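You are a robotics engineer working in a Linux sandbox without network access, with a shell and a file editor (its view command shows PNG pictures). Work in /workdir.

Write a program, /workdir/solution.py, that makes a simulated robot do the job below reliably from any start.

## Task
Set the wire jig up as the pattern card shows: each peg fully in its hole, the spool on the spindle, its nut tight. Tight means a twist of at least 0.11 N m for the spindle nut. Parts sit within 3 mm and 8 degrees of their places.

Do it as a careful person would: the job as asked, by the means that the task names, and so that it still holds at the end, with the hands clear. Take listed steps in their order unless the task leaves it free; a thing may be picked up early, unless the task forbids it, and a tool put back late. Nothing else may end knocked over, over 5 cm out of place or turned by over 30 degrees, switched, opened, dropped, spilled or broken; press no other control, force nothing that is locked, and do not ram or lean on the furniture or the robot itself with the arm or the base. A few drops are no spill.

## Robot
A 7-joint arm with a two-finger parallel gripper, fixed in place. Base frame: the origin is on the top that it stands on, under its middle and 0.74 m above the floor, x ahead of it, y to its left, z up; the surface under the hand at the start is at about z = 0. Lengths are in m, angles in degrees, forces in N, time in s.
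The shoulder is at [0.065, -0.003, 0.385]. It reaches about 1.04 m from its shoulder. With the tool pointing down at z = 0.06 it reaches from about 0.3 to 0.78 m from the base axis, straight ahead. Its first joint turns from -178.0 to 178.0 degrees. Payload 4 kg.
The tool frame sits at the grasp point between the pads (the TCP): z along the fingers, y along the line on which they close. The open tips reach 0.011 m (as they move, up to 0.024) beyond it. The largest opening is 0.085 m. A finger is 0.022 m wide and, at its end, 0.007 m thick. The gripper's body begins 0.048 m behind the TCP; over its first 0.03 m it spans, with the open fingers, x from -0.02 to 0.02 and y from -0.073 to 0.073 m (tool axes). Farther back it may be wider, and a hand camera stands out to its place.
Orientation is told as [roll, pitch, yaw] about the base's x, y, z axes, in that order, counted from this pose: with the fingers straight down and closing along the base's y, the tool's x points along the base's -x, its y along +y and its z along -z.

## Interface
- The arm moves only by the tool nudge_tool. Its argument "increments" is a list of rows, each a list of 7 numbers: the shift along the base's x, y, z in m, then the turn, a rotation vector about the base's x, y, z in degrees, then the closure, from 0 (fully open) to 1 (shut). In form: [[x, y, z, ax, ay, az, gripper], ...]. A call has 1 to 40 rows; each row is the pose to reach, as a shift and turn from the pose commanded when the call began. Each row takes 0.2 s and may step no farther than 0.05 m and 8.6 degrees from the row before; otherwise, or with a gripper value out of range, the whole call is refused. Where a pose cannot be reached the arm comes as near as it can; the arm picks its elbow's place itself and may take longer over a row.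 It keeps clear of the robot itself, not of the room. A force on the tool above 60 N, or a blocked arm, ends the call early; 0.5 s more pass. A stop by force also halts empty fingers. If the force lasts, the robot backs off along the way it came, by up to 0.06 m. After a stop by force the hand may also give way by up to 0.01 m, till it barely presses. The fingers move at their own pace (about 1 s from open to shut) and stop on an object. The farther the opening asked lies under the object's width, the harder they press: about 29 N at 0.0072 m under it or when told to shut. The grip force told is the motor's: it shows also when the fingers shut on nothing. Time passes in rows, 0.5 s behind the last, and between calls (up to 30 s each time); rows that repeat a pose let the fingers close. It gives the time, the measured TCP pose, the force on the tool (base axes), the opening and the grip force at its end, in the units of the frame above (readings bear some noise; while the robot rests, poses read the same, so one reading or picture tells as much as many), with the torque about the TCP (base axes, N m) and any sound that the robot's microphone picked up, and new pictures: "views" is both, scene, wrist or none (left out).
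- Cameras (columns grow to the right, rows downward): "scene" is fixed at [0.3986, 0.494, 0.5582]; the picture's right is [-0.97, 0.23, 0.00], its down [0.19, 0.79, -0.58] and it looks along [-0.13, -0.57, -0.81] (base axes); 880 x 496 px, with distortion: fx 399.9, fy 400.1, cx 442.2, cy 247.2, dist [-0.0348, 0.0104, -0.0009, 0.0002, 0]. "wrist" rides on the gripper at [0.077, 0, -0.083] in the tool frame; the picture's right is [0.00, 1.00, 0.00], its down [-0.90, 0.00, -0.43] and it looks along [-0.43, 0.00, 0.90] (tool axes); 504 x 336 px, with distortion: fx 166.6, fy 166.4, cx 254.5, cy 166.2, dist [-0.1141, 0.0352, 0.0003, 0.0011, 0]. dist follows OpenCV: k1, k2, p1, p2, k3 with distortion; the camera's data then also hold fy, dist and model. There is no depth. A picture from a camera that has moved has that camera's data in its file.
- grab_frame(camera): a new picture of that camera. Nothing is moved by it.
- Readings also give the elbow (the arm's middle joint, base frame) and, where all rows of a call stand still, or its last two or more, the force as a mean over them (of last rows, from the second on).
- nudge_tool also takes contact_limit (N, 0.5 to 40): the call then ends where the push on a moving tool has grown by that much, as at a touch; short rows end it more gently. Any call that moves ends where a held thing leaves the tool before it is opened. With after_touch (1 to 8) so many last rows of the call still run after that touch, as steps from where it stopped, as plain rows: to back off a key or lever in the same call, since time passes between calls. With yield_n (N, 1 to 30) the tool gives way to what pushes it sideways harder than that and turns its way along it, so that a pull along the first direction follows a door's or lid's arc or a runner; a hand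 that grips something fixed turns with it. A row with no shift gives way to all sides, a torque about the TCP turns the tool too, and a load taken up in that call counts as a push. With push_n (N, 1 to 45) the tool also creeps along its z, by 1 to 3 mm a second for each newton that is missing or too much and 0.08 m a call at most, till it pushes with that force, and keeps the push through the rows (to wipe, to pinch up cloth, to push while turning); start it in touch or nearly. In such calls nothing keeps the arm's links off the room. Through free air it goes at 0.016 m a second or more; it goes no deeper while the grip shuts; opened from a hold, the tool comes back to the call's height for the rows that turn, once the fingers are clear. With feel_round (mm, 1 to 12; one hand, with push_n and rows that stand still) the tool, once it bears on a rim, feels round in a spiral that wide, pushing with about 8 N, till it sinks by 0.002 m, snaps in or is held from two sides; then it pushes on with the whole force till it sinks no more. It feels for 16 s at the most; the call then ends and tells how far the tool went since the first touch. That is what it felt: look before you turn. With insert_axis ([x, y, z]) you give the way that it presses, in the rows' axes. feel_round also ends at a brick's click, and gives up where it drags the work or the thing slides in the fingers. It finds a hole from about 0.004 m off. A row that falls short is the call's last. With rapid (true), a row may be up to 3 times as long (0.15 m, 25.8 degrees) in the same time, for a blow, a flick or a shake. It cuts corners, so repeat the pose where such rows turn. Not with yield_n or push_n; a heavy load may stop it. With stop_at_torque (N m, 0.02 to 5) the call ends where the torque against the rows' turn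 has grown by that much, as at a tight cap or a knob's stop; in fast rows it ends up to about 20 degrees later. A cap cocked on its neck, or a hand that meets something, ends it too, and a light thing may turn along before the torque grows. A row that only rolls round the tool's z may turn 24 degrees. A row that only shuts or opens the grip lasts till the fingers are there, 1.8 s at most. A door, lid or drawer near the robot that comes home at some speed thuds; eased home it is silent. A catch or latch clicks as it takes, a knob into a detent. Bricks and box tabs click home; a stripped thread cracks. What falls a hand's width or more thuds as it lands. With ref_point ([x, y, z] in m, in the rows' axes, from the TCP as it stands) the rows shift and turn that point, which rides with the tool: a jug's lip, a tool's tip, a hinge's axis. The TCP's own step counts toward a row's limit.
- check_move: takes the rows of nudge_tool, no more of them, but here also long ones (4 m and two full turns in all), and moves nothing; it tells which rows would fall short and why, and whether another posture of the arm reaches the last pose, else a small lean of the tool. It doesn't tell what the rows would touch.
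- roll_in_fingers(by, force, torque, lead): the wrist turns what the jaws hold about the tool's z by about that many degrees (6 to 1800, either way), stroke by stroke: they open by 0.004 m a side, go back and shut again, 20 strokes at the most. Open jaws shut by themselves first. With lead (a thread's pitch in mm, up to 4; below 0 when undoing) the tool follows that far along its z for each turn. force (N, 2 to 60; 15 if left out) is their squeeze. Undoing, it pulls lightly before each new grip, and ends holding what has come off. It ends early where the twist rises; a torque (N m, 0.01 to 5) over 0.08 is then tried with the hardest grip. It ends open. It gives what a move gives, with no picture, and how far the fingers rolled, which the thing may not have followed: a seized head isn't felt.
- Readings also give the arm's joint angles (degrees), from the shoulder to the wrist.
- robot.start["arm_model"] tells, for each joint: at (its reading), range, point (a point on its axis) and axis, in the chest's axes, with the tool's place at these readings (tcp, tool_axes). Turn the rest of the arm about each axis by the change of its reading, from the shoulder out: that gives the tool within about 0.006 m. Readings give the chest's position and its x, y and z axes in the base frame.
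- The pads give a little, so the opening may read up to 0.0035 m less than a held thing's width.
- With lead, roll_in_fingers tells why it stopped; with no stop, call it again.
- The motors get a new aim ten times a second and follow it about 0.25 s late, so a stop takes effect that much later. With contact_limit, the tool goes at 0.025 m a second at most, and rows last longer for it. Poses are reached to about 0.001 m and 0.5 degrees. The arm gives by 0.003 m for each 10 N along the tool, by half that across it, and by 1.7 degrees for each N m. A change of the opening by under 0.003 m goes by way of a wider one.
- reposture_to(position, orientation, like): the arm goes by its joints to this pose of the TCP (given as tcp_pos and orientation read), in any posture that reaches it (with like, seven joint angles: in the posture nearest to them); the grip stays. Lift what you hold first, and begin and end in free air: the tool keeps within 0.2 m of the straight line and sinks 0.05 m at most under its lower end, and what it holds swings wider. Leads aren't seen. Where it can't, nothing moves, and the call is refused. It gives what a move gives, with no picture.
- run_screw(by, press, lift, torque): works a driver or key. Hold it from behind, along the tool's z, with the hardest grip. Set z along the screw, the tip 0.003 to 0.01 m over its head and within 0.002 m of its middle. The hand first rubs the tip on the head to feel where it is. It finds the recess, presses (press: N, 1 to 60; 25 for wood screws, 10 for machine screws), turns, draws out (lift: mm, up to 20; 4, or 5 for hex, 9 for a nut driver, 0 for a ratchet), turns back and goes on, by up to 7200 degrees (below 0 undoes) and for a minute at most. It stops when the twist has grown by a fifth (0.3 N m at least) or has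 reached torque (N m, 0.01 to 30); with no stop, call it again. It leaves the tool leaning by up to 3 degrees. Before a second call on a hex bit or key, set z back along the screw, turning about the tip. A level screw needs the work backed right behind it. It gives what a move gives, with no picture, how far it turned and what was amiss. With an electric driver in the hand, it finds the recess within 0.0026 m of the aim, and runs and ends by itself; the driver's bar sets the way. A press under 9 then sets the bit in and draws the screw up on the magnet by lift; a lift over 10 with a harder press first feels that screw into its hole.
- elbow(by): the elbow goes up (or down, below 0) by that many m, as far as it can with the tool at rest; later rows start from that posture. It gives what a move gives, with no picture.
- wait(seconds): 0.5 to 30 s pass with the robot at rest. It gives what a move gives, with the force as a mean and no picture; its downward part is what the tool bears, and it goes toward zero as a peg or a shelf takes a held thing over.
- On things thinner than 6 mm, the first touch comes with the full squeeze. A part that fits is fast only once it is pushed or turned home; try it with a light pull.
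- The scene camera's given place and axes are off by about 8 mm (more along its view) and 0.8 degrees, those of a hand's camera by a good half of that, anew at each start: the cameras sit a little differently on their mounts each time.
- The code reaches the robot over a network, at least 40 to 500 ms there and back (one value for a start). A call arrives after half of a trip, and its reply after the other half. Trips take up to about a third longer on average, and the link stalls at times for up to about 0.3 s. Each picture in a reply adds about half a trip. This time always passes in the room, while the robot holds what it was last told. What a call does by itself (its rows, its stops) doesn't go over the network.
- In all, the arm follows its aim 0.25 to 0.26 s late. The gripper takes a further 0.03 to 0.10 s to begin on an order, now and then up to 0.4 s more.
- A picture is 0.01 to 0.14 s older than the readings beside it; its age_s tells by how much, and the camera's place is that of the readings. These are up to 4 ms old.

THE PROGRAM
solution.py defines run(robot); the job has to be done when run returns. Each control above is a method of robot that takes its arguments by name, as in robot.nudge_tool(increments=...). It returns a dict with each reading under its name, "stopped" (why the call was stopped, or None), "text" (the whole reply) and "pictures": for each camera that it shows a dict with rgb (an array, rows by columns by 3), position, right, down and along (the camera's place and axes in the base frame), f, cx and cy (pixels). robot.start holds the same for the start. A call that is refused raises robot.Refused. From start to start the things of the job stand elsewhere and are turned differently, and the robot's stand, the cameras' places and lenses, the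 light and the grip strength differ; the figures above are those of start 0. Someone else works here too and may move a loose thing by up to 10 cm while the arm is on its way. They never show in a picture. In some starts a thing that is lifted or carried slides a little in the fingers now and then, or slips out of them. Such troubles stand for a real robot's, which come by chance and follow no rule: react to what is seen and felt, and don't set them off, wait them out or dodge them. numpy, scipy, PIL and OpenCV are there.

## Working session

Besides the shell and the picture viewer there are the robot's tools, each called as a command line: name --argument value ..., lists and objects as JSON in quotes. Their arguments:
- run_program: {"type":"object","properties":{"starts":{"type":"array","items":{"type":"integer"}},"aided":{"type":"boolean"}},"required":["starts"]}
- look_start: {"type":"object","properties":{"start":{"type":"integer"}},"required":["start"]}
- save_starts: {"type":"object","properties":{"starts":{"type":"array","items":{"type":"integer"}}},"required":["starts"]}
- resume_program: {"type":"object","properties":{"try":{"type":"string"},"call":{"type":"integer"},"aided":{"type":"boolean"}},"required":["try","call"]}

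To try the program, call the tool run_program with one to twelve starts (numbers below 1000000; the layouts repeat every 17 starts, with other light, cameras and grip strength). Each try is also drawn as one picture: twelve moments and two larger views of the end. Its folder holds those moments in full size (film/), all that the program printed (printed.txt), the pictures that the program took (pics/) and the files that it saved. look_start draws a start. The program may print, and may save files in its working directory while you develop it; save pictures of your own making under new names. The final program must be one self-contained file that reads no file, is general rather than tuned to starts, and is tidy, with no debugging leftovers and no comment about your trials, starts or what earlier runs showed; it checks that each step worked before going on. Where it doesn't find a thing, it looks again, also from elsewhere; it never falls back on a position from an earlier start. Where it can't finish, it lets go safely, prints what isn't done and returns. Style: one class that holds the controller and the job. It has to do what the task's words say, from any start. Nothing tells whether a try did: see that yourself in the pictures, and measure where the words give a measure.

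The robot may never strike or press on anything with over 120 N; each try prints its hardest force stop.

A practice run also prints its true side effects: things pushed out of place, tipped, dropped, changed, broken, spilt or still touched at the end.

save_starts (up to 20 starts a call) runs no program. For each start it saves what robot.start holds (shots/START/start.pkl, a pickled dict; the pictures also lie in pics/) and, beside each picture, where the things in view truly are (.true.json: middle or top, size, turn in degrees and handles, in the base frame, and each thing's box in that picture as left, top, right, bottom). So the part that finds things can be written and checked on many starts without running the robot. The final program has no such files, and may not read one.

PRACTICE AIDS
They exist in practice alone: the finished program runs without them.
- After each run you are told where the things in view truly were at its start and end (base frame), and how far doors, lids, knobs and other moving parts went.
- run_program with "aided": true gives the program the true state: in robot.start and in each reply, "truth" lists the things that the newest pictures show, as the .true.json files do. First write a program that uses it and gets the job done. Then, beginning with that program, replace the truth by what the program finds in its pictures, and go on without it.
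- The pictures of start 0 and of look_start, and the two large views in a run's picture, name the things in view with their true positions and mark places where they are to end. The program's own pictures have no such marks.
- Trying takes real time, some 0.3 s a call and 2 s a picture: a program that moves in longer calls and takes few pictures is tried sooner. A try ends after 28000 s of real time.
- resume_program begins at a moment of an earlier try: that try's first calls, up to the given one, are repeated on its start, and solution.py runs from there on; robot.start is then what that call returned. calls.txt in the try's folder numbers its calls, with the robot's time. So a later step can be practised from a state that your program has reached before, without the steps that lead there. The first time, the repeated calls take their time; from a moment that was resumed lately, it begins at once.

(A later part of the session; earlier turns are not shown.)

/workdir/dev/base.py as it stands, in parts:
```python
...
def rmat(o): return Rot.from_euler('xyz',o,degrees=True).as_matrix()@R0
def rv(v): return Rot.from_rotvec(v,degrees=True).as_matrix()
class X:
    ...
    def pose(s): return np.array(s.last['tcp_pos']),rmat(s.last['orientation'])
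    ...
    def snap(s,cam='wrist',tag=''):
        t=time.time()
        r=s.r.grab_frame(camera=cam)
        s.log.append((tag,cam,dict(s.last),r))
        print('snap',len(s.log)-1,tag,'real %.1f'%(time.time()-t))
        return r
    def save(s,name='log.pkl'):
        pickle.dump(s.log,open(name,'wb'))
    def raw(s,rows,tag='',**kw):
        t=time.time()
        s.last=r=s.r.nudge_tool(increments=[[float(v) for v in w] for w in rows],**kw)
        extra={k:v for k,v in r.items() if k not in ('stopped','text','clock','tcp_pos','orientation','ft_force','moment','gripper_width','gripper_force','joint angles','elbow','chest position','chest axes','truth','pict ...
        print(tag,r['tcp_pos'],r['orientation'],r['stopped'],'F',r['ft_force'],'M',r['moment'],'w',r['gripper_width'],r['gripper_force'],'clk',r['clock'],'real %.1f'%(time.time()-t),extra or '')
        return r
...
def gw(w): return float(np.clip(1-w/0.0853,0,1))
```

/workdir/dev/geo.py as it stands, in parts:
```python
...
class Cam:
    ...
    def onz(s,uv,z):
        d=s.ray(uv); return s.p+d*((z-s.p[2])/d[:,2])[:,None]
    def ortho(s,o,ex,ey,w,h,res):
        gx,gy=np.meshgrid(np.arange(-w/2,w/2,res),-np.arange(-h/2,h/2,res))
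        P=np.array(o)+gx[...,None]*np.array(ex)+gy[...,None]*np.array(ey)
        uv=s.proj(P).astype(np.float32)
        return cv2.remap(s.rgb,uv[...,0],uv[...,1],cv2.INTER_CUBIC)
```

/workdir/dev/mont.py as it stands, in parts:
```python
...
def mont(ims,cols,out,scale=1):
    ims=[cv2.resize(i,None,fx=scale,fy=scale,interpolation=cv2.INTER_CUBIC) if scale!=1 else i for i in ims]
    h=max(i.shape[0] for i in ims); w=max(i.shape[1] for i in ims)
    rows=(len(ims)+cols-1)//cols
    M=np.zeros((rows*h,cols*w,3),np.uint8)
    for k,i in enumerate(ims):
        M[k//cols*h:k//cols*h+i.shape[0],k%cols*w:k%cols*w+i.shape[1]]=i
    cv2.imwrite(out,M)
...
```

```bash
cd /workdir; grep -v -E "^(snap|clock|tcp_pos|orient|ft_f|mean f|moment|gripper|joint|elbow|chest|stopped|the tool)" runs/005_start0/printed.txt | sed -e 's/stopped in row/STOP/; s/; the commanded pose[^F]*F/ F/; s/real.*//' | cut -c1-230
cat > /tmp/t.py <<'EOF'
import sys; sys.path.insert(0,'dev')
from geo import *; from mont import mont
L=pickle.load(open('runs/005_start0/log.pkl','rb'))
mont([e[3]['pictures']['wrist']['rgb'][140:250,205:315,::-1] for e in L],8,'/tmp/a.png',2.2)
EOF
python3 /tmp/t.py
```

```text
go [0.4  0.35 0.25] -> [0.4001, 0.3504, 0.2496] [0.0, 0.1, 0.0] None F [-0.2, -0.5, 0.4] w 0.0853 clk 1.8 
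rep [0.42 0.36 0.1 ] [0.4199, 0.3605, 0.0999] [0.2, 0.0, 135.1] [71.7, 57.2, 46.1, 94.4, -50.5, 51.6, -50.1] 11.6 None
dx 0 [0.4199, 0.3605, 0.1001] [0.2, 0.0, 135.1] None F [0.1, 0.6, -0.5] M [0.03, 0.0, -0.02] w 0.0853 0.0 clk 12.4 
dx 0 [0.4199, 0.3605, 0.1001] [0.2, 0.0, 135.1] None F [0.1, -0.6, 0.0] M [0.0, -0.01, 0.01] w 0.0853 0.0 clk 13.2 
dx 0.0003 [0.4199, 0.3605, 0.1001] [0.2, 0.0, 135.1] None F [0.0, -0.5, 0.5] M [0.04, -0.02, -0.04] w 0.0853 0.0 clk 14.0 
dx 0.0003 [0.4208, 0.3601, 0.1003] [0.2, 0.0, 135.1] None F [-0.1, -0.1, 0.4] M [0.02, -0.04, 0.03] w 0.0853 0.1 clk 14.7 
dx 0.0003 [0.4207, 0.3601, 0.1003] [0.2, 0.0, 135.1] None F [-0.6, -0.7, 0.5] M [0.04, -0.01, -0.01] w 0.0853 0.0 clk 15.5 
dx -0.0003 [0.4207, 0.3602, 0.1004] [0.2, 0.0, 135.1] None F [0.7, 0.6, 0.2] M [0.04, 0.01, 0.02] w 0.0853 0.1 clk 16.3 
dx -0.0003 [0.4207, 0.3602, 0.1003] [0.2, 0.0, 135.1] None F [0.1, -0.3, 0.2] M [-0.01, 0.03, 0.0] w 0.0853 0.1 clk 17.1 
dx -0.0003 [0.4193, 0.3599, 0.1] [0.2, 0.0, 135.1] None F [-0.5, -0.3, 0.5] M [0.0, -0.03, 0.01] w 0.0853 0.0 clk 17.9 
dx 0.001 [0.4213, 0.3599, 0.0999] [0.2, 0.0, 135.1] None F [-0.8, 0.0, -0.2] M [0.04, -0.01, 0.02] w 0.0853 0.2 clk 18.6 
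dx -0.001 [0.4201, 0.3602, 0.0998] [0.2, 0.0, 135.1] None F [-0.7, 0.2, -0.3] M [-0.01, 0.02, -0.02] w 0.0853 0.1 clk 19.4 
dx 0.03 [0.4498, 0.3589, 0.0997] [0.3, 0.0, 135.1] None F [-0.5, -0.8, -0.4] M [0.02, 0.03, 0.03] w 0.0853 0.1 clk 20.2 
dx -0.03 [0.4199, 0.3593, 0.0999] [0.1, 0.0, 135.0] None F [-0.6, -1.1, -0.2] M [0.02, -0.05, -0.01] w 0.0853 0.0 clk 21.0 
dx 0.03 [0.4491, 0.3592, 0.0998] [0.3, 0.0, 135.1] None F [0.4, 0.3, -0.7] M [0.03, 0.03, -0.01] w 0.0853 0.0 clk 21.8 
dx -0.03 [0.4193, 0.36, 0.1002] [0.1, 0.0, 135.0] None F [-0.1, -0.9, 0.8] M [0.0, -0.04, -0.05] w 0.0853 0.0 clk 22.6 
still [0.4197, 0.3601, 0.1001] [0.2, 0.0, 135.1] None F [0.3, 0.6, 0.4] M [-0.02, -0.02, 0.0] w 0.0853 0.0 clk 24.1 
g 0.2 [0.4197, 0.3601, 0.1001] [0.2, 0.0, 135.1] None F [-0.5, 0.0, -0.7] M [0.02, -0.03, 0.02] w 0.0683 0.1 clk 25.3 
g 0.4 [0.4197, 0.3601, 0.1001] [0.2, 0.0, 135.1] None F [0.1, -0.2, 0.9] M [0.0, 0.02, -0.04] w 0.0512 0.1 clk 26.3 
g 0.6 [0.4196, 0.3601, 0.1] [0.2, 0.0, 135.1] None F [-0.9, 0.2, 0.7] M [0.0, 0.0, 0.02] w 0.0346 0.0 clk 27.3 
g 0.7 [0.4196, 0.3601, 0.1] [0.2, 0.0, 135.1] None F [0.8, -0.8, 0.6] M [0.01, 0.07, 0.0] w 0.0252 0.1 clk 28.3 
g 0.8 [0.4196, 0.3601, 0.1] [0.2, 0.0, 135.1] None F [-0.3, -0.6, 0.2] M [0.0, 0.0, -0.03] w 0.0173 0.1 clk 29.2 
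g 0.9 [0.4195, 0.36, 0.1009] [0.2, 0.0, 135.1] None F [0.9, 0.0, -0.3] M [0.04, 0.02, 0.0] w 0.0083 0.1 clk 30.2 
g 1 [0.4195, 0.3601, 0.0997] [0.2, 0.0, 135.1] None F [0.4, 0.5, 0.5] M [0.01, 0.02, -0.02] w 0.0001 23.0 clk 31.2 
go [0.42  0.36  0.035] -> [0.4197, 0.3604, 0.0351] [0.0, 0.0, 135.1] None F [-0.4, -0.3, 1.2] w 0.0001 clk 32.4 
touch [0.4201, 0.3601, 0.0237] [0.0, 0.0, 135.1] STOP 13: the force on the tool changed by as much as was asked F [-0.2, 1.0, 0.9] M [0.02, 0.02, 0.01] w 0.0001 23.8 clk 35.6 
still [0.4211, 0.36, 0.0238] [0.0, 0.0, 135.1] None F [0.1, 0.6, 0.8] M [0.05, 0.02, -0.01] w 0.0001 23.2 clk 36.8 
up [0.4204, 0.3598, 0.0338] [0.0, 0.0, 135.1] None F [-0.5, -0.9, 0.2] M [-0.04, 0.01, 0.0] w 0.0001 22.7 clk 37.6 
open [0.4205, 0.3601, 0.034] [0.0, 0.0, 135.1] None F [-1.0, 0.0, -0.3] M [0.01, -0.01, 0.02] w 0.034 0.1 clk 38.8 
touch [0.4198, 0.36, 0.0231] [0.0, 0.0, 135.1] STOP 14: the force on the tool changed by as much as was asked F [-0.7, 0.3, 0.0] M [-0.02, -0.03, -0.01] w 0.034 0.0 clk 42.1 
up [0.4197, 0.3594, 0.0436] [0.0, 0.0, 135.1] None F [-0.6, 0.9, -0.9] M [-0.01, -0.01, -0.03] w 0.034 0.1 clk 42.9 
open [0.4199, 0.3596, 0.0427] [0.0, 0.0, 135.1] None F [-1.4, 0.0, -0.2] M [-0.01, 0.02, 0.01] w 0.0681 0.1 clk 44.3 
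touch [0.4204, 0.3599, 0.0358] [-0.1, 0.0, 135.1] STOP 4: the force on the tool changed by as much as was asked F [-0.7, -1.4, -1.0] M [0.02, 0.01, 0.02] w 0.0681 0.1 clk 45.6 
up [0.4197, 0.3591, 0.056] [-0.1, 0.0, 135.1] None F [0.4, 0.3, -0.2] M [-0.05, 0.01, -0.01] w 0.0681 0.1 clk 46.4 
go [0.42 0.36 0.09] -> [0.4214, 0.3605, 0.0903] [0.0, 0.0, 134.6] None F [0.6, -0.9, 0.1] w 0.0254 clk 47.4 
go [0.493 0.343 0.08 ] -> [0.4924, 0.343, 0.0791] [-0.2, -0.1, 135.1] None F [0.1, 0.7, -0.2] w 0.024 clk 48.8 
go [0.493 0.343 0.04 ] -> [0.4924, 0.3429, 0.0388] [0.2, 0.2, 135.1] None F [-0.6, 0.2, 0.3] w 0.024 clk 50.1 
go [0.493 0.343 0.04 ] -> [0.4933, 0.3436, 0.0413] [-0.3, -0.1, 135.1] None F [0.9, -0.2, -0.5] w 0.024 clk 51.1 
close [0.4932, 0.3435, 0.041] [-0.3, -0.1, 135.1] None F [0.6, -0.1, 0.4] M [0.01, 0.0, -0.01] w 0.0121 16.5 clk 52.4 
go [0.493 0.343 0.12 ] -> [0.4922, 0.3427, 0.1211] [0.0, -0.1, 135.1] None F [-0.1, 0.6, 0.0] w 0.0121 clk 53.7 
go [0.4635 0.1579 0.114 ] -> [0.4638, 0.1582, 0.1138] [0.1, 0.0, 134.8] None F [-0.3, -0.6, -1.3] w 0.0121 clk 55.6 
go [0.4635 0.1579 0.08  ] -> [0.4645, 0.158, 0.0802] [0.1, -0.1, 134.7] None F [-0.4, -0.1, 0.7] w 0.0121 clk 56.6 
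go [0.4635 0.1579 0.08  ] -> [0.4634, 0.1585, 0.08] [0.1, 0.0, 135.3] None F [-0.6, -0.7, -0.5] w 0.0121 clk 57.6 
touch [0.4636, 0.1579, 0.0638] [-0.1, 0.3, 135.3] STOP 19: the force on the tool changed by as much as was asked F [0.8, 1.2, 0.7] M [0.0, -0.03, 0.0] w 0.0121 16.5 clk 62.1 
feel [0.4643, 0.1588, 0.0611] [0.5, 0.0, 135.2] None F [-8.9, -2.9, 10.3] M [-0.06, 0.21, 0.02] w 0.0121 16.7 clk 79.4 
open [0.4644, 0.1584, 0.0611] [0.5, 0.0, 135.2] None F [-0.7, -0.3, 0.1] M [0.01, -0.02, 0.02] w 0.02 0.0 clk 80.9 
go [0.4635 0.1579 0.114 ] -> [0.4673, 0.16, 0.1106] [-0.5, 0.3, 135.2] None F [0.4, 0.8, -0.7] w 0.02 clk 82.1 
[{'name': 'brass peg', 'centre': [0.464, 0.158, 0.039], 'size': [0.012, 0.012, 0.031], 'yaw': 151.0, 'tilt': 0, 'foot_top_z': [0.023, 0.054]}] [0.46347268 0.15785694 0.034     ]
go [0.465 0.322 0.08 ] -> [0.4643, 0.3221, 0.0799] [-0.1, -0.1, 135.1] None F [-0.3, 0.4, -0.2] w 0.0321 clk 84.2 
go [0.465 0.322 0.04 ] -> [0.4657, 0.3221, 0.0395] [-0.1, -0.1, 135.0] None F [-0.6, -0.1, 0.1] w 0.0321 clk 85.5 
go [0.465 0.322 0.04 ] -> [0.4649, 0.3223, 0.0407] [0.3, 0.2, 135.0] None F [0.3, 0.3, 0.4] w 0.0321 clk 86.5 
close [0.4648, 0.3223, 0.0406] [0.3, 0.1, 135.0] None F [0.0, 0.3, 0.8] M [-0.01, -0.03, -0.02] w 0.0148 0.2 clk 87.8 
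go [0.465 0.322 0.12 ] -> [0.4654, 0.3214, 0.12] [-0.1, 0.0, 134.8] None F [0.2, -0.7, 0.3] w 0.0148 clk 89.2 
go [0.4777 0.2003 0.114 ] -> [0.477, 0.2008, 0.1134] [-0.1, 0.0, 134.8] None F [-0.9, 0.1, 0.4] w 0.0148 clk 90.9 
go [0.4777 0.2003 0.08  ] -> [0.4788, 0.1998, 0.0801] [0.0, 0.1, 135.0] None F [-0.7, 0.3, -0.1] w 0.0148 clk 91.9 
go [0.4777 0.2003 0.08  ] -> [0.4778, 0.2003, 0.0801] [0.0, 0.1, 135.2] None F [-0.7, 0.8, 0.1] w 0.0148 clk 92.8 
touch [0.4773, 0.2005, 0.0583] [0.0, 0.1, 135.2] STOP 24: the force on the tool changed by as much as was asked F [-0.2, 0.4, 0.5] M [-0.02, 0.0, -0.01] w 0.0148 0.1 clk 98.4 
feel [0.4804, 0.1972, 0.0583] [-0.2, -0.1, 134.0] None F [-0.8, 1.7, 6.1] M [-0.01, 0.04, 0.01] w 0.0148 0.1 clk 115.7 
open [0.4802, 0.1969, 0.0583] [-0.2, -0.1, 133.9] None F [0.1, -0.7, 0.2] M [-0.02, -0.02, -0.02] w 0.0278 0.0 clk 117.3 
go [0.4777 0.2003 0.114 ] -> [0.4774, 0.1985, 0.1098] [0.1, 0.1, 136.1] None F [-1.1, 0.4, 0.3] w 0.0278 clk 118.4 
[] [0.47765924 0.20026851 0.034     ]
go [0.351 0.217 0.08 ] -> [0.3506, 0.2164, 0.0812] [0.1, 0.0, 135.3] None F [-0.1, 0.4, 0.3] w 0.0397 clk 120.4 
go [0.351 0.217 0.04 ] -> [0.3508, 0.2176, 0.0393] [0.2, 0.0, 134.9] None F [-0.3, 0.8, 0.3] w 0.0397 clk 121.9 
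go [0.351 0.217 0.04 ] -> [0.3508, 0.2176, 0.0407] [0.2, 0.0, 134.9] None F [0.6, -0.2, -0.4] w 0.0397 clk 122.9 
close [0.3508, 0.2176, 0.0406] [0.2, 0.0, 134.9] None F [-0.8, 0.2, -0.4] M [-0.03, 0.01, -0.03] w 0.0277 13.6 clk 124.7 
go [0.351 0.217 0.12 ] -> [0.3515, 0.2164, 0.1194] [-0.4, 0.0, 134.9] None F [-0.6, -0.1, -0.3] w 0.0277 clk 126.0 
go [0.4634 0.1013 0.114 ] -> [0.4639, 0.1013, 0.1145] [0.0, 0.2, 134.9] None F [0.8, 0.8, -0.5] w 0.0277 clk 127.9 
go [0.4634 0.1013 0.08  ] -> [0.4625, 0.1014, 0.0795] [0.3, -0.3, 135.4] None F [-0.9, -0.5, 0.4] w 0.0277 clk 128.9 
go [0.4634 0.1013 0.08  ] -> [0.4644, 0.1015, 0.0799] [0.0, 0.2, 134.9] None F [-0.4, -0.9, 0.6] w 0.0277 clk 129.9 
touch [0.4643, 0.1014, 0.0746] [0.0, 0.2, 134.9] STOP 9: the force on the tool changed by as much as was asked F [0.6, 0.2, 0.8] M [-0.01, -0.01, 0.02] w 0.0277 13.6 clk 132.3 
feel [0.4632, 0.103, 0.0633] [0.3, 0.5, 135.0] STOP 3: it sank and bears again, or is held from two sides F [-0.6, -1.0, 0.7] M [0.01, -0.01, 0.0] w 0.0277 14.0 clk 137.7 
open [0.4632, 0.103, 0.0632] [0.3, 0.5, 135.0] None F [-0.5, 0.1, -0.3] M [0.01, -0.03, -0.03] w 0.0357 0.0 clk 138.8 
go [0.4634 0.1013 0.114 ] -> [0.4625, 0.1012, 0.1144] [-0.1, 0.2, 135.0] None F [-0.9, 0.0, -0.3] w 0.0357 clk 140.0 
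[{'name': 'large former', 'centre': [0.464, 0.102, 0.039], 'size': [0.028, 0.028, 0.031], 'yaw': -10.0, 'tilt': 0, 'foot_top_z': [0.023, 0.054]}] [0.46341344 0.10128843 0.034     ]
```

View /tmp/a.png

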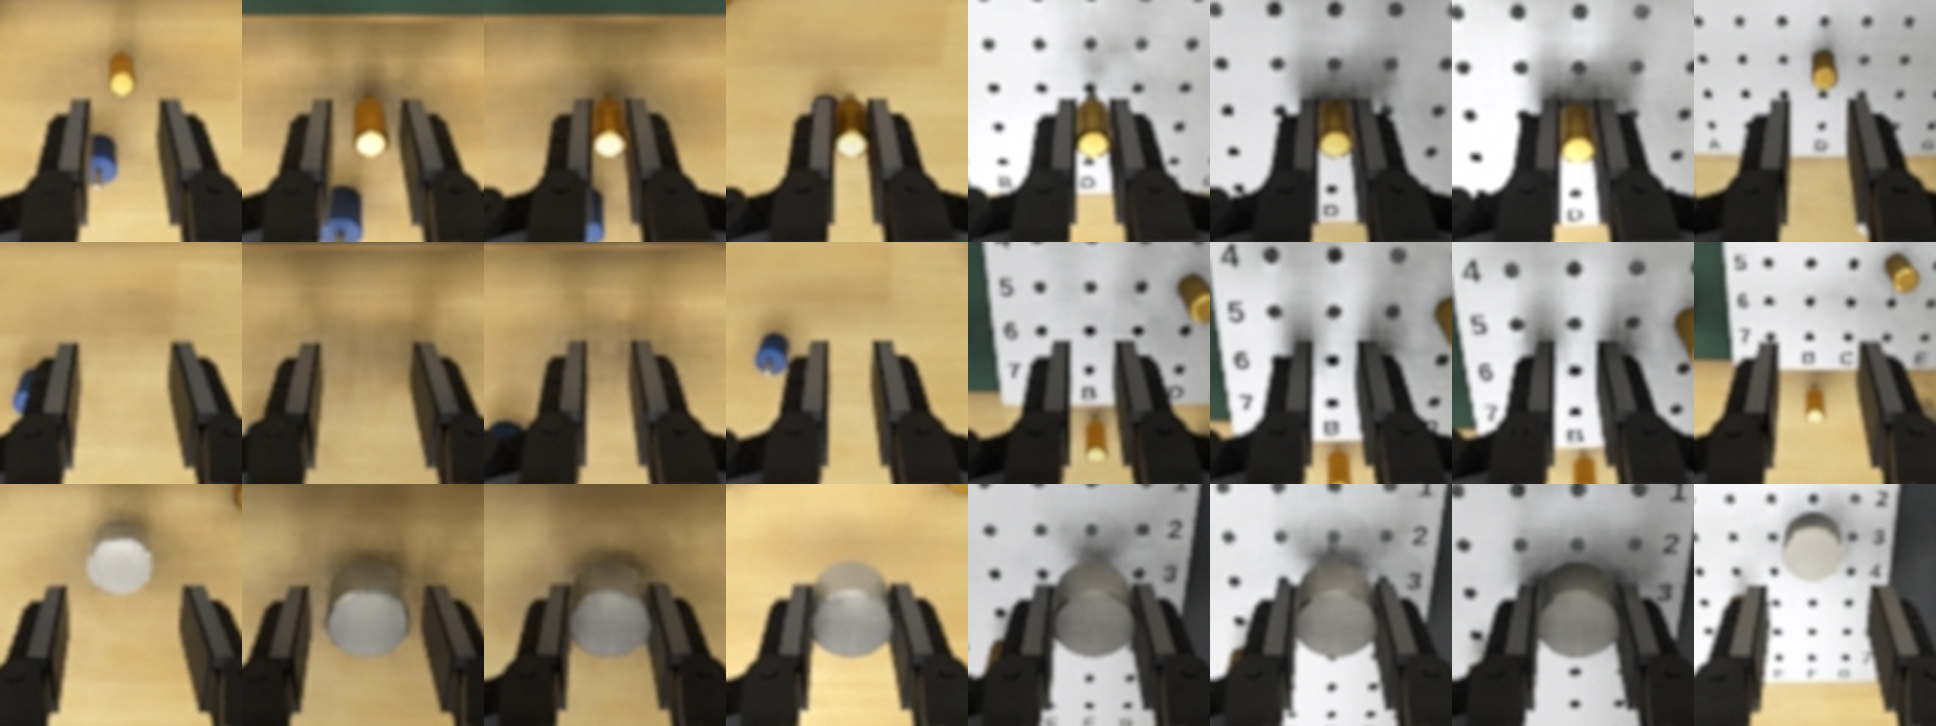

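```bash
cd /workdir; cat >> dev/base.py <<'EOF'
def tip(w): return -0.0328+np.sqrt(0.057**2-(w/2-0.005)**2)
UP=np.array([0,0,1.])
class Y(X):
    def __init__(s,robot):
        X.__init__(s,robot); s.p,s.R=s.pose()
    def go(s,p=None,R=None,g=None,step=0.04,astep=8,hold=0,tag='go',**kw):
        if R is None: R=s.R
        if p is None: p=s.p
        if g is not None: s.g=g
        d=np.array(p)-s.p; w=Rot.from_matrix(R@s.R.T).as_rotvec(degrees=True)
        n=int(max(1,np.ceil(np.linalg.norm(d)/step),np.ceil(np.linalg.norm(w)/astep)))
        rows=[[*(d*k/n),*(w*k/n),s.g] for k in range(1,n+1)]; rows+=[rows[-1]]*hold
        r=s.raw(rows,tag+' '+str(np.round(p,4)),**kw)
        pm,Rm=s.pose()
        if r['stopped'] and "row's line" in r['stopped']:
            u=d/np.linalg.norm(d); s.p=s.p+u*(u@(pm-s.p))
        elif r['stopped']: s.p,s.R=pm,Rm
        else: s.p,s.R=np.array(p,float),R
        return r
    def rep(s,p,R,**k):
        X.rep(s,p,R,**k); s.p,s.R=np.array(p,float),R
    def truth(s,name,near=None):
        T=[t for t in s.last['truth'] if t['name']==name]
        if near is not None: T.sort(key=lambda t:np.linalg.norm(np.array(t['centre'][:2])-near[:2]))
        print('TRUTH',T[:1]); return T[0] if T else None
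EOF
sed -i "s/print(tag,r\['tcp_pos'\],r\['orientation'\],r\['stopped'\],/print(tag,r['tcp_pos'],r['orientation'],(r['stopped'] or '')[:60],/; s/not in ('stopped','text'/not in ('stopped','text'/; s/for k,v in r.items() if k not in/for k,v in r.items() if not k.startswith('stopped') and k not in/" dev/base.py
cat > dev/e4.py <<'EOF'
def run(robot):
    x=Y(robot)
    R=rmat([0,0,135])
    x.go([0.4,0.35,0.25]); x.rep([0.42,0.3,0.12],R,like=[36,45,0,110,0,30,-80])
    a=np.radians(-135.06); ex=np.array([np.cos(a),np.sin(a),0]); ey=np.array([-np.sin(a),np.cos(a),0]); c=np.array([0.4776,0.1437,0.034])
    up=UP
    P=np.array([.419,.252,0]); D=.012
    x.go(P+up*.08,R,g=gw(D+.012)); x.go(P+up*.04); off=P-x.pose()[0]; print('off',off)
    x.go(g=gw(D-.008)); x.go(P+up*.1)
    H=c+ey*-.02; off[2]=0
    x.go(H+up*.06)
    for d in ([.002,0],[-.002,0],[0,.002],[0,-.002],[.0014,0],[-.0014,0],[0,.0014],[0,-.0014],[.0008,0],[-.0008,0],[0,.0008],[0,-.0008]):
        q=H-off+np.r_[d,0]
        x.go(q+up*.043); m=x.pose()[0]
        r=x.go(q+up*.026,step=.003,contact_limit=2,tag='touch'); n=x.pose()[0]
        print('   PROBE start',np.round((m+off-H)*1e3,1),'end',np.round((n+off-H)*1e3,1))
        x.go(q+up*.045)
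    x.snap()
    x.go(H-off+up*.043); x.go(H-off+up*.034,step=.003,contact_limit=2); x.go(g=gw(.02)); x.go(H+up*.08); x.last=dict(x.last,truth=x.snap()['truth']); x.truth('brass peg',H)
    # spool
    S=np.array([.23,.098,0]); u=np.array([.17,.098,0]); u/=np.linalg.norm(u); t=np.cross(up,u)
    Rs=rv(t*15)@np.c_[u,-t,-up]
    x.go([.36,.17,.12],Rs,g=gw(.07)); x.snap()
    g=S+up*.003-Rs@np.array([-.006,0,tip(.054)])
    x.go(g-Rs[:,2]*.05); x.snap(); x.go(g); pm,Rm=x.pose(); loc=Rm.T@(S-pm); x.go(g=gw(.046)); x.snap(); x.go(g+up*.06); x.go(g+up*.08+u*.1); x.snap()
    sp=c+ex*.115+ey*.02; sp[2]=0
    q=sp-Rs@loc
    x.go(q+up*.08); x.go(q+up*.062); x.snap()
    x.go(q+up*.015,step=.004,contact_limit=3,tag='touch'); x.snap();x.snap('scene')
    if x.p[2]>q[2]+.024:
        x.raw([[0,0,0,0,0,0,x.g]]*3,'feel',push_n=8,feel_round=3,insert_axis=[0,0,-1]); x.p,x.R=x.pose()
    x.go(g=gw(.066)); x.go(x.p+up*.06); x.last=dict(x.last,truth=x.snap()['truth']); x.truth('copper spool')
    N=np.array([.323,.152,0]); Rn=np.c_[u,-t,-up]
    Rn=rmat([0,0,135])
    x.go(N+up*.1,Rn,g=gw(.037)); x.snap(); x.go(N+up*(.005+tip(.025))); off=N-x.pose()[0]; x.snap(); x.go(g=gw(.018)); x.go(N+up*.12); x.snap()
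    q=sp-off
    x.go(q+up*.09); x.go(q+up*.062); x.snap()
    x.go(q+up*.04,step=.003,contact_limit=2,tag='touch'); x.snap()
    for k in range(4):
        t0=time.time(); r=robot.roll_in_fingers(by=1800,lead=1.0,torque=0.16); print(r['text'],time.time()-t0); x.last=r
        x.last=dict(x.last,truth=x.snap()['truth']); x.truth('spindle nut')
        if r['stopped']: break
    x.p,x.R=x.pose(); x.g=gw(.04); x.go(x.p+up*.05); x.snap(); x.snap('scene')
    x.save()
EOF
cat dev/base.py dev/e4.py > solution.py
```

```text
(no output)
```

run_program --starts '[0]' --aided true

```text
start 0: the program ran to its end; ended at 267 s after 90 calls; force stops 0; side effects: none; picture: runs/006_start0/film.png
truly, at the start (base frame, m): wire jig middle [0.454, 0.12, 0.035], turned -135.0 degrees; large former middle [0.351, 0.217, 0.016], turned -10.0 degrees; large former middle [0.691, 0.192, 0.016], turned -115.0 degrees; medium former middle [0.465, 0.322, 0.016], turned 102.0 degrees; medium former middle [0.723, 0.33, 0.016], turned -92.0 degrees; brass peg middle [0.493, 0.343, 0.016], turned 151.0 degrees; brass peg middle [0.675, 0.319, 0.03], turned -6.0 degrees; brass peg middle [0.419, 0.252, 0.016], turned -59.0 degrees; brass peg middle [0.742, 0.224, 0.016], turned 157.0 degrees; brass peg middle [0.555, 0.374, 0.016], turned 168.0 degrees; copper spool middle [0.23, 0.098, 0.011], turned -115.0 degrees; spindle nut middle [0.323, 0.152, 0.007], turned -47.0 degrees
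truly, at the end (base frame, m): wire jig middle [0.454, 0.12, 0.035], turned -135.0 degrees; large former middle [0.351, 0.217, 0.016], turned -10.0 degrees; large former middle [0.691, 0.192, 0.016], turned -115.0 degrees; medium former middle [0.465, 0.322, 0.016], turned 102.0 degrees; medium former middle [0.723, 0.33, 0.016], turned -92.0 degrees; brass peg middle [0.493, 0.343, 0.016], turned 151.0 degrees; brass peg middle [0.681, 0.312, 0.021], turned 13.0 degrees; brass peg middle [0.464, 0.158, 0.039], turned -56.0 degrees; brass peg middle [0.742, 0.224, 0.016], turned 157.0 degrees; brass peg middle [0.555, 0.374, 0.016], turned 168.0 degrees; copper spool middle [0.411, 0.048, 0.033], turned -117.0 degrees; spindle nut middle [0.411, 0.049, 0.053], turned -45.0 degrees; jig parts board middle [0.478, 0.144, 0.013], turned -135.0 degrees; jig pattern card middle [0.635, -0.016, 0.133], turned -137.0 degrees
1 real 2.6 
go [0.4095 0.0492 0.0897] [0.4095, 0.0502, 0.0895] [-0.1, 0.2, 135.0]  F [-0.3, 0.0, 0.3] M [0.01, -0.02, 0.03] w 0.0249 22.3 clk 87.8 real 1.8 
snap 13  real 1.0
touch [0.4095 0.0492 0.0677] [0.4098, 0.0497, 0.0797] [-0.1, 0.2, 135.1] stopped in row 5: the force on the tool changed by as much a F [-0.8, 0.3, 0.0] M [0.02, -0.04, 0.0] w 0.0249 22.3 clk 89.7 real 2.6 
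snap 14  real 1.2
clock: 153.0
tcp_pos: [0.4105, 0.0476, 0.0776]
orientation: [0.0, -0.5, -34.8]
ft_force: [-0.6, 0.0, -0.3]
mean force: [0.12, 0.01, -0.02]
moment: [0.02, 0.01, -0.01]
gripper_width: 0.0378
gripper_force: 0.1
joint angles: [37.5, 49.7, 42.3, 126.3, -70.4, 32.7, -155.0]
elbow: [0.3197, 0.1891, 0.6536]
chest position: [0.0, -0.0001, 0.385]
chest axes: [[1.0, 0.0, 0.0], [0.0, 1.0, 0.0], [0.0, 0.0, 1.0]]
fingers rolled: 890.0
strokes: 6 88.03068709373474
snap 15  real 2.1
TRUTH [{'name': 'spindle nut', 'centre': [0.411, 0.049, 0.056], 'size': [0.025, 0.025, 0.014], 'yaw': 142.0, 'tilt': 0, 'foot_top_z': [0.049, 0.063]}]
clock: 225.1
tcp_pos: [0.4107, 0.049, 0.0753]
orientation: [-0.4, -1.0, -35.1]
ft_force: [-0.5, 0.6, -0.2]
mean force: [-0.17, 0.06, 0.03]
moment: [0.0, 0.02, 0.0]
gripper_width: 0.0378
gripper_force: 0.2
joint angles: [38.5, 50.3, 42.8, 126.2, -71.0, 32.5, -155.6]
elbow: [0.3191, 0.1996, 0.6497]
chest position: [0.0, -0.0001, 0.385]
chest axes: [[1.0, 0.0, 0.0], [0.0, 1.0, 0.0], [0.0, 0.0, 1.0]]
fingers rolled: 900.0
strokes: 6 99.8008029460907
snap 16  real 2.4
TRUTH [{'name': 'spindle nut', 'centre': [0.411, 0.049, 0.054], 'size': [0.025, 0.025, 0.014], 'yaw': -40.0, 'tilt': 0, 'foot_top_z': [0.047, 0.061]}]
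clock: 265.4
tcp_pos: [0.4105, 0.0492, 0.0742]
orientation: [-1.1, -0.4, 25.0]
ft_force: [-0.1, 0.5, -0.8]
mean force: [0.01, 0.08, 0.18]
moment: [0.0, 0.05, 0.01]
gripper_width: 0.0374
gripper_force: 0.1
joint angles: [30.6, 46.5, 30.7, 126.3, -63.8, 23.3, -101.9]
elbow: [0.3293, 0.1511, 0.6715]
chest position: [0.0, -0.0001, 0.385]
chest axes: [[1.0, 0.0, 0.0], [0.0, 1.0, 0.0], [0.0, 0.0, 1.0]]
fingers rolled: 322.0
strokes: 4
stopped: the twist at the wrist rose to the torque asked for 54.072185039520264
snap 17  real 2.2
TRUTH [{'name': 'spindle nut', 'centre': [0.411, 0.049, 0.053], 'size': [0.025, 0.025, 0.014], 'yaw': -45.0, 'tilt': 0, 'foot_top_z': [0.046, 0.06]}]
go [0.4105 0.0492 0.1242] [0.4112, 0.049, 0.1242] [-1.1, -0.4, 25.0]  F [0.0, 0.1, 0.3] M [0.0, 0.0, -0.04] w 0.0404 0.1 clk 267.0 real 1.5 
snap 18  real 1.4
snap 19  real 1.9
```

```bash
cd /workdir; grep PROBE runs/006_start0/printed.txt; grep -v -E "^(snap|clock|tcp_pos|orient|ft_f|mean f|moment|gripper|joint|elbow|chest|stopped|the tool)" runs/006_start0/printed.txt | sed -e 's/stopped in row/STOP/; s/real.*//' | cut -c1-200 | tail -n +58 | head -32
cat > /tmp/t.py <<'EOF'
import sys; sys.path.insert(0,'dev')
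from geo import *; from mont import mont
L=pickle.load(open('runs/006_start0/log.pkl','rb'))
mont([e[3]['pictures']['wrist']['rgb'][110:250,185:335,::-1] if e[1]=='wrist' else e[3]['pictures']['scene']['rgb'][140:280,300:450,::-1] for e in L],7,'/tmp/a.png',1.8)
EOF
python3 /tmp/t.py
```

```text
   PROBE start [ 2.1 -1.1 42.6] end [ 1.8  0.1 40.8]
   PROBE start [-2.  -0.3 42.5] end [-1.8 -0.2 40.7]
   PROBE start [ 0.2  2.  42.7] end [ 0.1  1.6 39.5]
   PROBE start [-0.8 -2.1 42.8] end [ 0.2 -1.9 40.6]
   PROBE start [ 1.6 -0.5 42.9] end [ 0.9  0.2 39.6]
   PROBE start [-1.5  0.  43.2] end [-1.8  0.  40.8]
   PROBE start [ 0.3  1.4 43.1] end [ 0.2  1.2 39.1]
   PROBE start [-0.6 -1.6 42.8] end [ 0.3 -0.4 39.1]
   PROBE start [ 0.4  0.6 43.2] end [ 0.3  0.4 29.4]
   PROBE start [-0.8 -0.3 42.9] end [-1.  -0.6 40.5]
   PROBE start [ 0.2  1.3 42.7] end [ 0.3  1.2 29.6]
   PROBE start [-0.5 -0.2 42.7] end [ 0.3 -0.5 39.9]
go [0.4643 0.157  0.068 ] [0.4649, 0.1574, 0.0669] [0.2, 0.0, 134.9]  F [0.4, 0.5, -0.9] M [0.0, 0.03, 0.01] w 0.0123 21.9 clk 54.7 
go [0.4643 0.157  0.068 ] [0.4648, 0.1574, 0.0668] [0.2, 0.0, 134.9]  F [0.9, 0.5, 0.2] M [0.05, 0.01, 0.0] w 0.0198 0.0 clk 55.7 
go [0.4635 0.1579 0.114 ] [0.463, 0.1581, 0.1135] [0.2, 0.0, 134.9]  F [0.1, -0.2, -0.3] M [0.02, -0.01, 0.01] w 0.0198 0.1 clk 56.7 
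TRUTH [{'name': 'brass peg', 'centre': [0.464, 0.158, 0.039], 'size': [0.012, 0.012, 0.031], 'yaw': -56.0, 'tilt': 0, 'foot_top_z': [0.023, 0.054]}]
go [0.36 0.17 0.12] [0.3604, 0.1701, 0.1194] [0.0, -15.1, -149.9]  F [0.9, -0.5, 0.3] M [0.01, 0.06, 0.0] w 0.07 0.1 clk 59.4 
go [0.2507 0.1099 0.0689] [0.2499, 0.11, 0.0692] [0.1, -15.0, -149.9]  F [-0.2, 0.1, 0.1] M [-0.03, 0.0, 0.0] w 0.07 0.1 clk 61.1 
go [0.2395 0.1035 0.0206] [0.2403, 0.1041, 0.0228] [0.7, -15.0, -150.0]  F [0.3, 0.6, 9.3] M [-0.33, -0.25, 0.02] w 0.071 2.4 clk 62.2 
go [0.2395 0.1035 0.0206] [0.2405, 0.1035, 0.0244] [0.2, -15.1, -150.1]  F [2.2, -0.2, 14.0] M [-0.14, 0.08, -0.01] w 0.0523 22.0 clk 63.9 
go [0.2395 0.1035 0.0806] [0.2394, 0.1041, 0.0806] [0.0, -14.9, -149.9]  F [-0.2, -0.2, -1.6] M [0.0, 0.02, -0.01] w 0.0523 21.8 clk 65.0 
go [0.3261 0.1534 0.1006] [0.3273, 0.1541, 0.1005] [0.0, -15.0, -150.0]  F [-0.5, -0.4, -0.8] M [-0.05, 0.05, -0.02] w 0.0523 21.8 clk 66.2 
go [0.4208 0.0541 0.1028] [0.4205, 0.0543, 0.1015] [-0.1, -15.0, -150.0]  F [-0.7, 0.0, -0.3] M [-0.04, -0.02, 0.0] w 0.0523 21.8 clk 67.7 
go [0.4208 0.0541 0.0848] [0.4202, 0.0539, 0.0842] [0.0, -14.9, -150.0]  F [0.7, 0.0, -1.2] M [0.0, 0.01, 0.0] w 0.0523 21.6 clk 68.5 
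touch [0.4208 0.0541 0.0378] [0.4204, 0.0547, 0.0698] [0.0, -15.0, -150.0] STOP 6: the force on the tool changed by as much a F [0.4, 0.5, 0.8] M [-0.01, 0.0, -0.01] w 0.0523 21.7 clk 70.3 
feel [0.4227, 0.0549, 0.0462] [0.1, -15.5, -150.4] STOP 3: it sank and bears again, or is held from t F [0.3, -0.4, 0.3] M [0.0, 0.02, 0.01] w 0.0523 22.0 clk 75.6 
go [0.4227 0.0549 0.0462] [0.4226, 0.0549, 0.0461] [0.0, -15.5, -150.4]  F [0.5, -0.7, -0.2] M [0.03, 0.0, -0.01] w 0.066 0.1 clk 76.8 
go [0.4227 0.0549 0.1062] [0.4222, 0.0544, 0.1075] [0.1, -15.4, -150.4]  F [0.6, -0.2, 0.1] M [-0.02, 0.0, 0.01] w 0.066 0.1 clk 77.8 
TRUTH [{'name': 'copper spool', 'centre': [0.411, 0.048, 0.033], 'size': [0.054, 0.054, 0.022], 'yaw': -117.0, 'tilt': 0, 'foot_top_z': [0.022, 0.045]}]
go [0.323 0.152 0.1  ] [0.3235, 0.1524, 0.0999] [-0.2, 0.3, 134.8]  F [-0.8, 0.3, 0.1] M [-0.01, -0.01, -0.02] w 0.0367 0.1 clk 80.5 
go [0.323  0.152  0.0287] [0.3222, 0.1529, 0.0277] [0.0, 0.2, 135.1]  F [0.4, 0.3, 1.3] M [0.0, 0.0, -0.01] w 0.0367 0.1 clk 81.6 
go [0.323  0.152  0.0287] [0.322, 0.1528, 0.028] [-0.1, 0.2, 135.1]  F [0.4, 0.2, 0.7] M [-0.03, 0.0, -0.04] w 0.0249 22.3 clk 83.5 
go [0.323 0.152 0.12 ] [0.3223, 0.1529, 0.1196] [-0.1, 0.2, 135.1]  F [-0.8, -0.9, 0.0] M [-0.02, 0.01, 0.02] w 0.0249 22.7 clk 84.8 
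go [0.4095 0.0492 0.1177] [0.4098, 0.0508, 0.1176] [-0.1, 0.2, 135.1]  F [0.0, -0.3, -1.3] M [0.01, 0.01, 0.03] w 0.0249 22.5 clk 87.1 
go [0.4095 0.0492 0.0897] [0.4095, 0.0502, 0.0895] [-0.1, 0.2, 135.0]  F [-0.3, 0.0, 0.3] M [0.01, -0.02, 0.03] w 0.0249 22.3 clk 87.8 
touch [0.4095 0.0492 0.0677] [0.4098, 0.0497, 0.0797] [-0.1, 0.2, 135.1] STOP 5: the force on the tool changed by as much a F [-0.8, 0.3, 0.0] M [0.02, -0.04, 0.0] w 0.0249 22.3 clk 89.7 
fingers rolled: 890.0
strokes: 6 88.03068709373474
TRUTH [{'name': 'spindle nut', 'centre': [0.411, 0.049, 0.056], 'size': [0.025, 0.025, 0.014], 'yaw': 142.0, 'tilt': 0, 'foot_top_z': [0.049, 0.063]}]
fingers rolled: 900.0
strokes: 6 99.8008029460907
TRUTH [{'name': 'spindle nut', 'centre': [0.411, 0.049, 0.054], 'size': [0.025, 0.025, 0.014], 'yaw': -40.0, 'tilt': 0, 'foot_top_z': [0.047, 0.061]}]
fingers rolled: 322.0
strokes: 4
```

View /tmp/a.png

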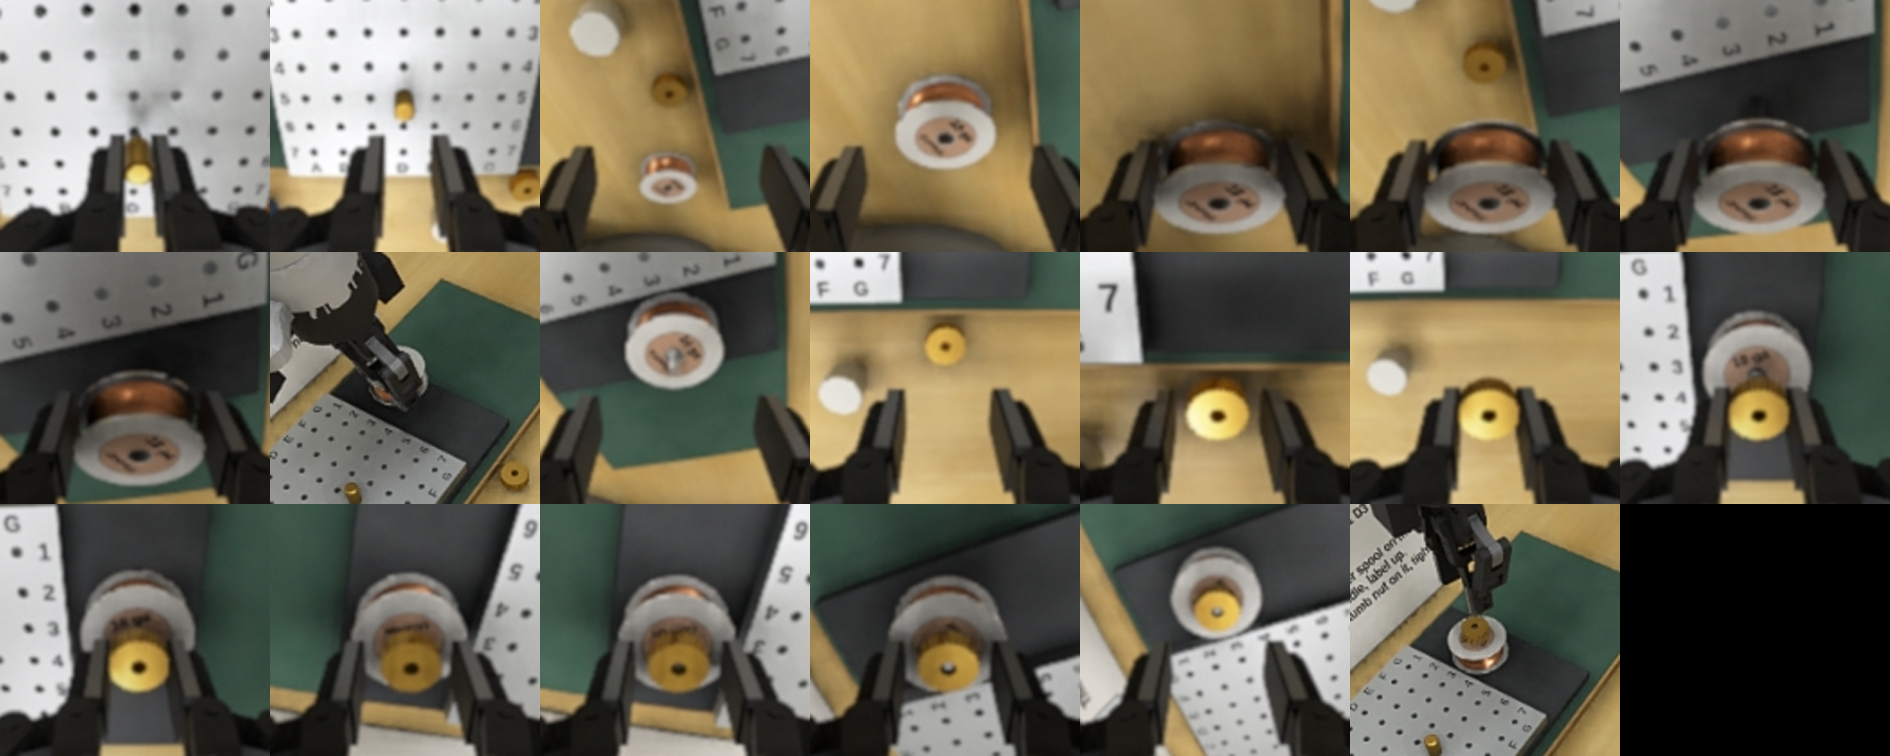

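```bash
cd /workdir
cat > /tmp/t.py <<'EOF'
import sys; sys.path.insert(0,'dev')
from geo import *; from mont import mont
np.set_printoptions(precision=3,suppress=True,linewidth=150)
for s in range(17):
    st=pickle.load(open(f'shots/{s}/start.pkl','rb')); print(s,st['chest position'],st['arm_model']['point'][0],end='; ')
def C(s): return Cam(pickle.load(open(f'shots/{s}/start.pkl','rb'))['pictures']['scene'])
print()
for z in (.08,.1,.12,.14):
    print(z,C(0).onz([[501,97],[577,246],[705,220]],z)[:,:2].tolist().__repr__()[:0],C(0).onz([[501,97],[577,246],[705,220]],z)[:,:2].ravel(),C(5).onz([[691,203],[620,383],[826,480]],z)[:,:2].ravel(),C(13).onz([[747,283],[643,390]],z)[:,:2].ravel())
ims=[]
for s in (0,5,13,2,14,15):
    ims.append(C(s).ortho([0,0,.1],[1,0,0],[0,1,0],.6,.6,.001)[...,::-1].copy())
    im=ims[-1]; im[:]=(255*(im/255.)**.5)
    for k in range(0,600,50): cv2.line(im,(k,0),(k,600),(0,0,255)); cv2.line(im,(0,k),(600,k),(0,0,255))
mont(ims,3,'/tmp/a.png',.9)
EOF
python3 /tmp/t.py
```

```text
0 [0.0, -0.0001, 0.385] [0.06, 0.0, -0.1283]; 1 [0.0001, 0.0001, 0.3849] [0.06, 0.0, -0.1283]; 2 [0.0, -0.0, 0.3848] [0.06, 0.0, -0.1283]; 3 [-0.0001, 0.0001, 0.3847] [0.06, 0.0, -0.1283]; 4 [-0.0, -0.0, 0.385] [0.06, 0.0, -0.1283]; 5 [0.0, 0.0001, 0.3848] [0.06, 0.0, -0.1283]; 6 [0.0001, -0.0, 0.3848] [0.06, 0.0, -0.1283]; 7 [0.0001, 0.0001, 0.3847] [0.06, 0.0, -0.1283]; 8 [-0.0001, 0.0001, 0.3849] [0.06, 0.0, -0.1283]; 9 [-0.0001, 0.0001, 0.3851] [0.06, 0.0, -0.1283]; 10 [0.0002, 0.0, 0.3848] [0.06, 0.0, -0.1283]; 11 [0.0, 0.0, 0.3848] [0.06, 0.0, -0.1283]; 12 [-0.0001, -0.0001, 0.3848] [0.06, 0.0, -0.1283]; 13 [0.0, 0.0001, 0.3848] [0.06, 0.0, -0.1283]; 14 [-0.0, 0.0, 0.3847] [0.06, 0.0, -0.1283]; 15 [0.0001, 0.0002, 0.3849] [0.06, 0.0, -0.1283]; 16 [-0.0001, 0.0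, 0.3848] [0.06, 0.0, -0.1283]; 
0.08  [ 0.117 -0.179  0.125  0.203 -0.094  0.203] [ 0.129 -0.126  0.138  0.233 -0.078  0.221] [ 0.148 -0.144  0.127  0.209]
0.1  [ 0.129 -0.151  0.136  0.215 -0.073  0.215] [ 0.133 -0.1    0.142  0.244 -0.066  0.233] [ 0.145 -0.12   0.124  0.222]
0.12  [ 0.141 -0.123  0.148  0.227 -0.053  0.227] [ 0.137 -0.074  0.145  0.255 -0.053  0.244] [ 0.142 -0.095  0.122  0.236]
0.14  [ 0.153 -0.095  0.159  0.239 -0.032  0.239] [ 0.141 -0.049  0.149  0.266 -0.04   0.256] [ 0.139 -0.07   0.12   0.25 ]
```

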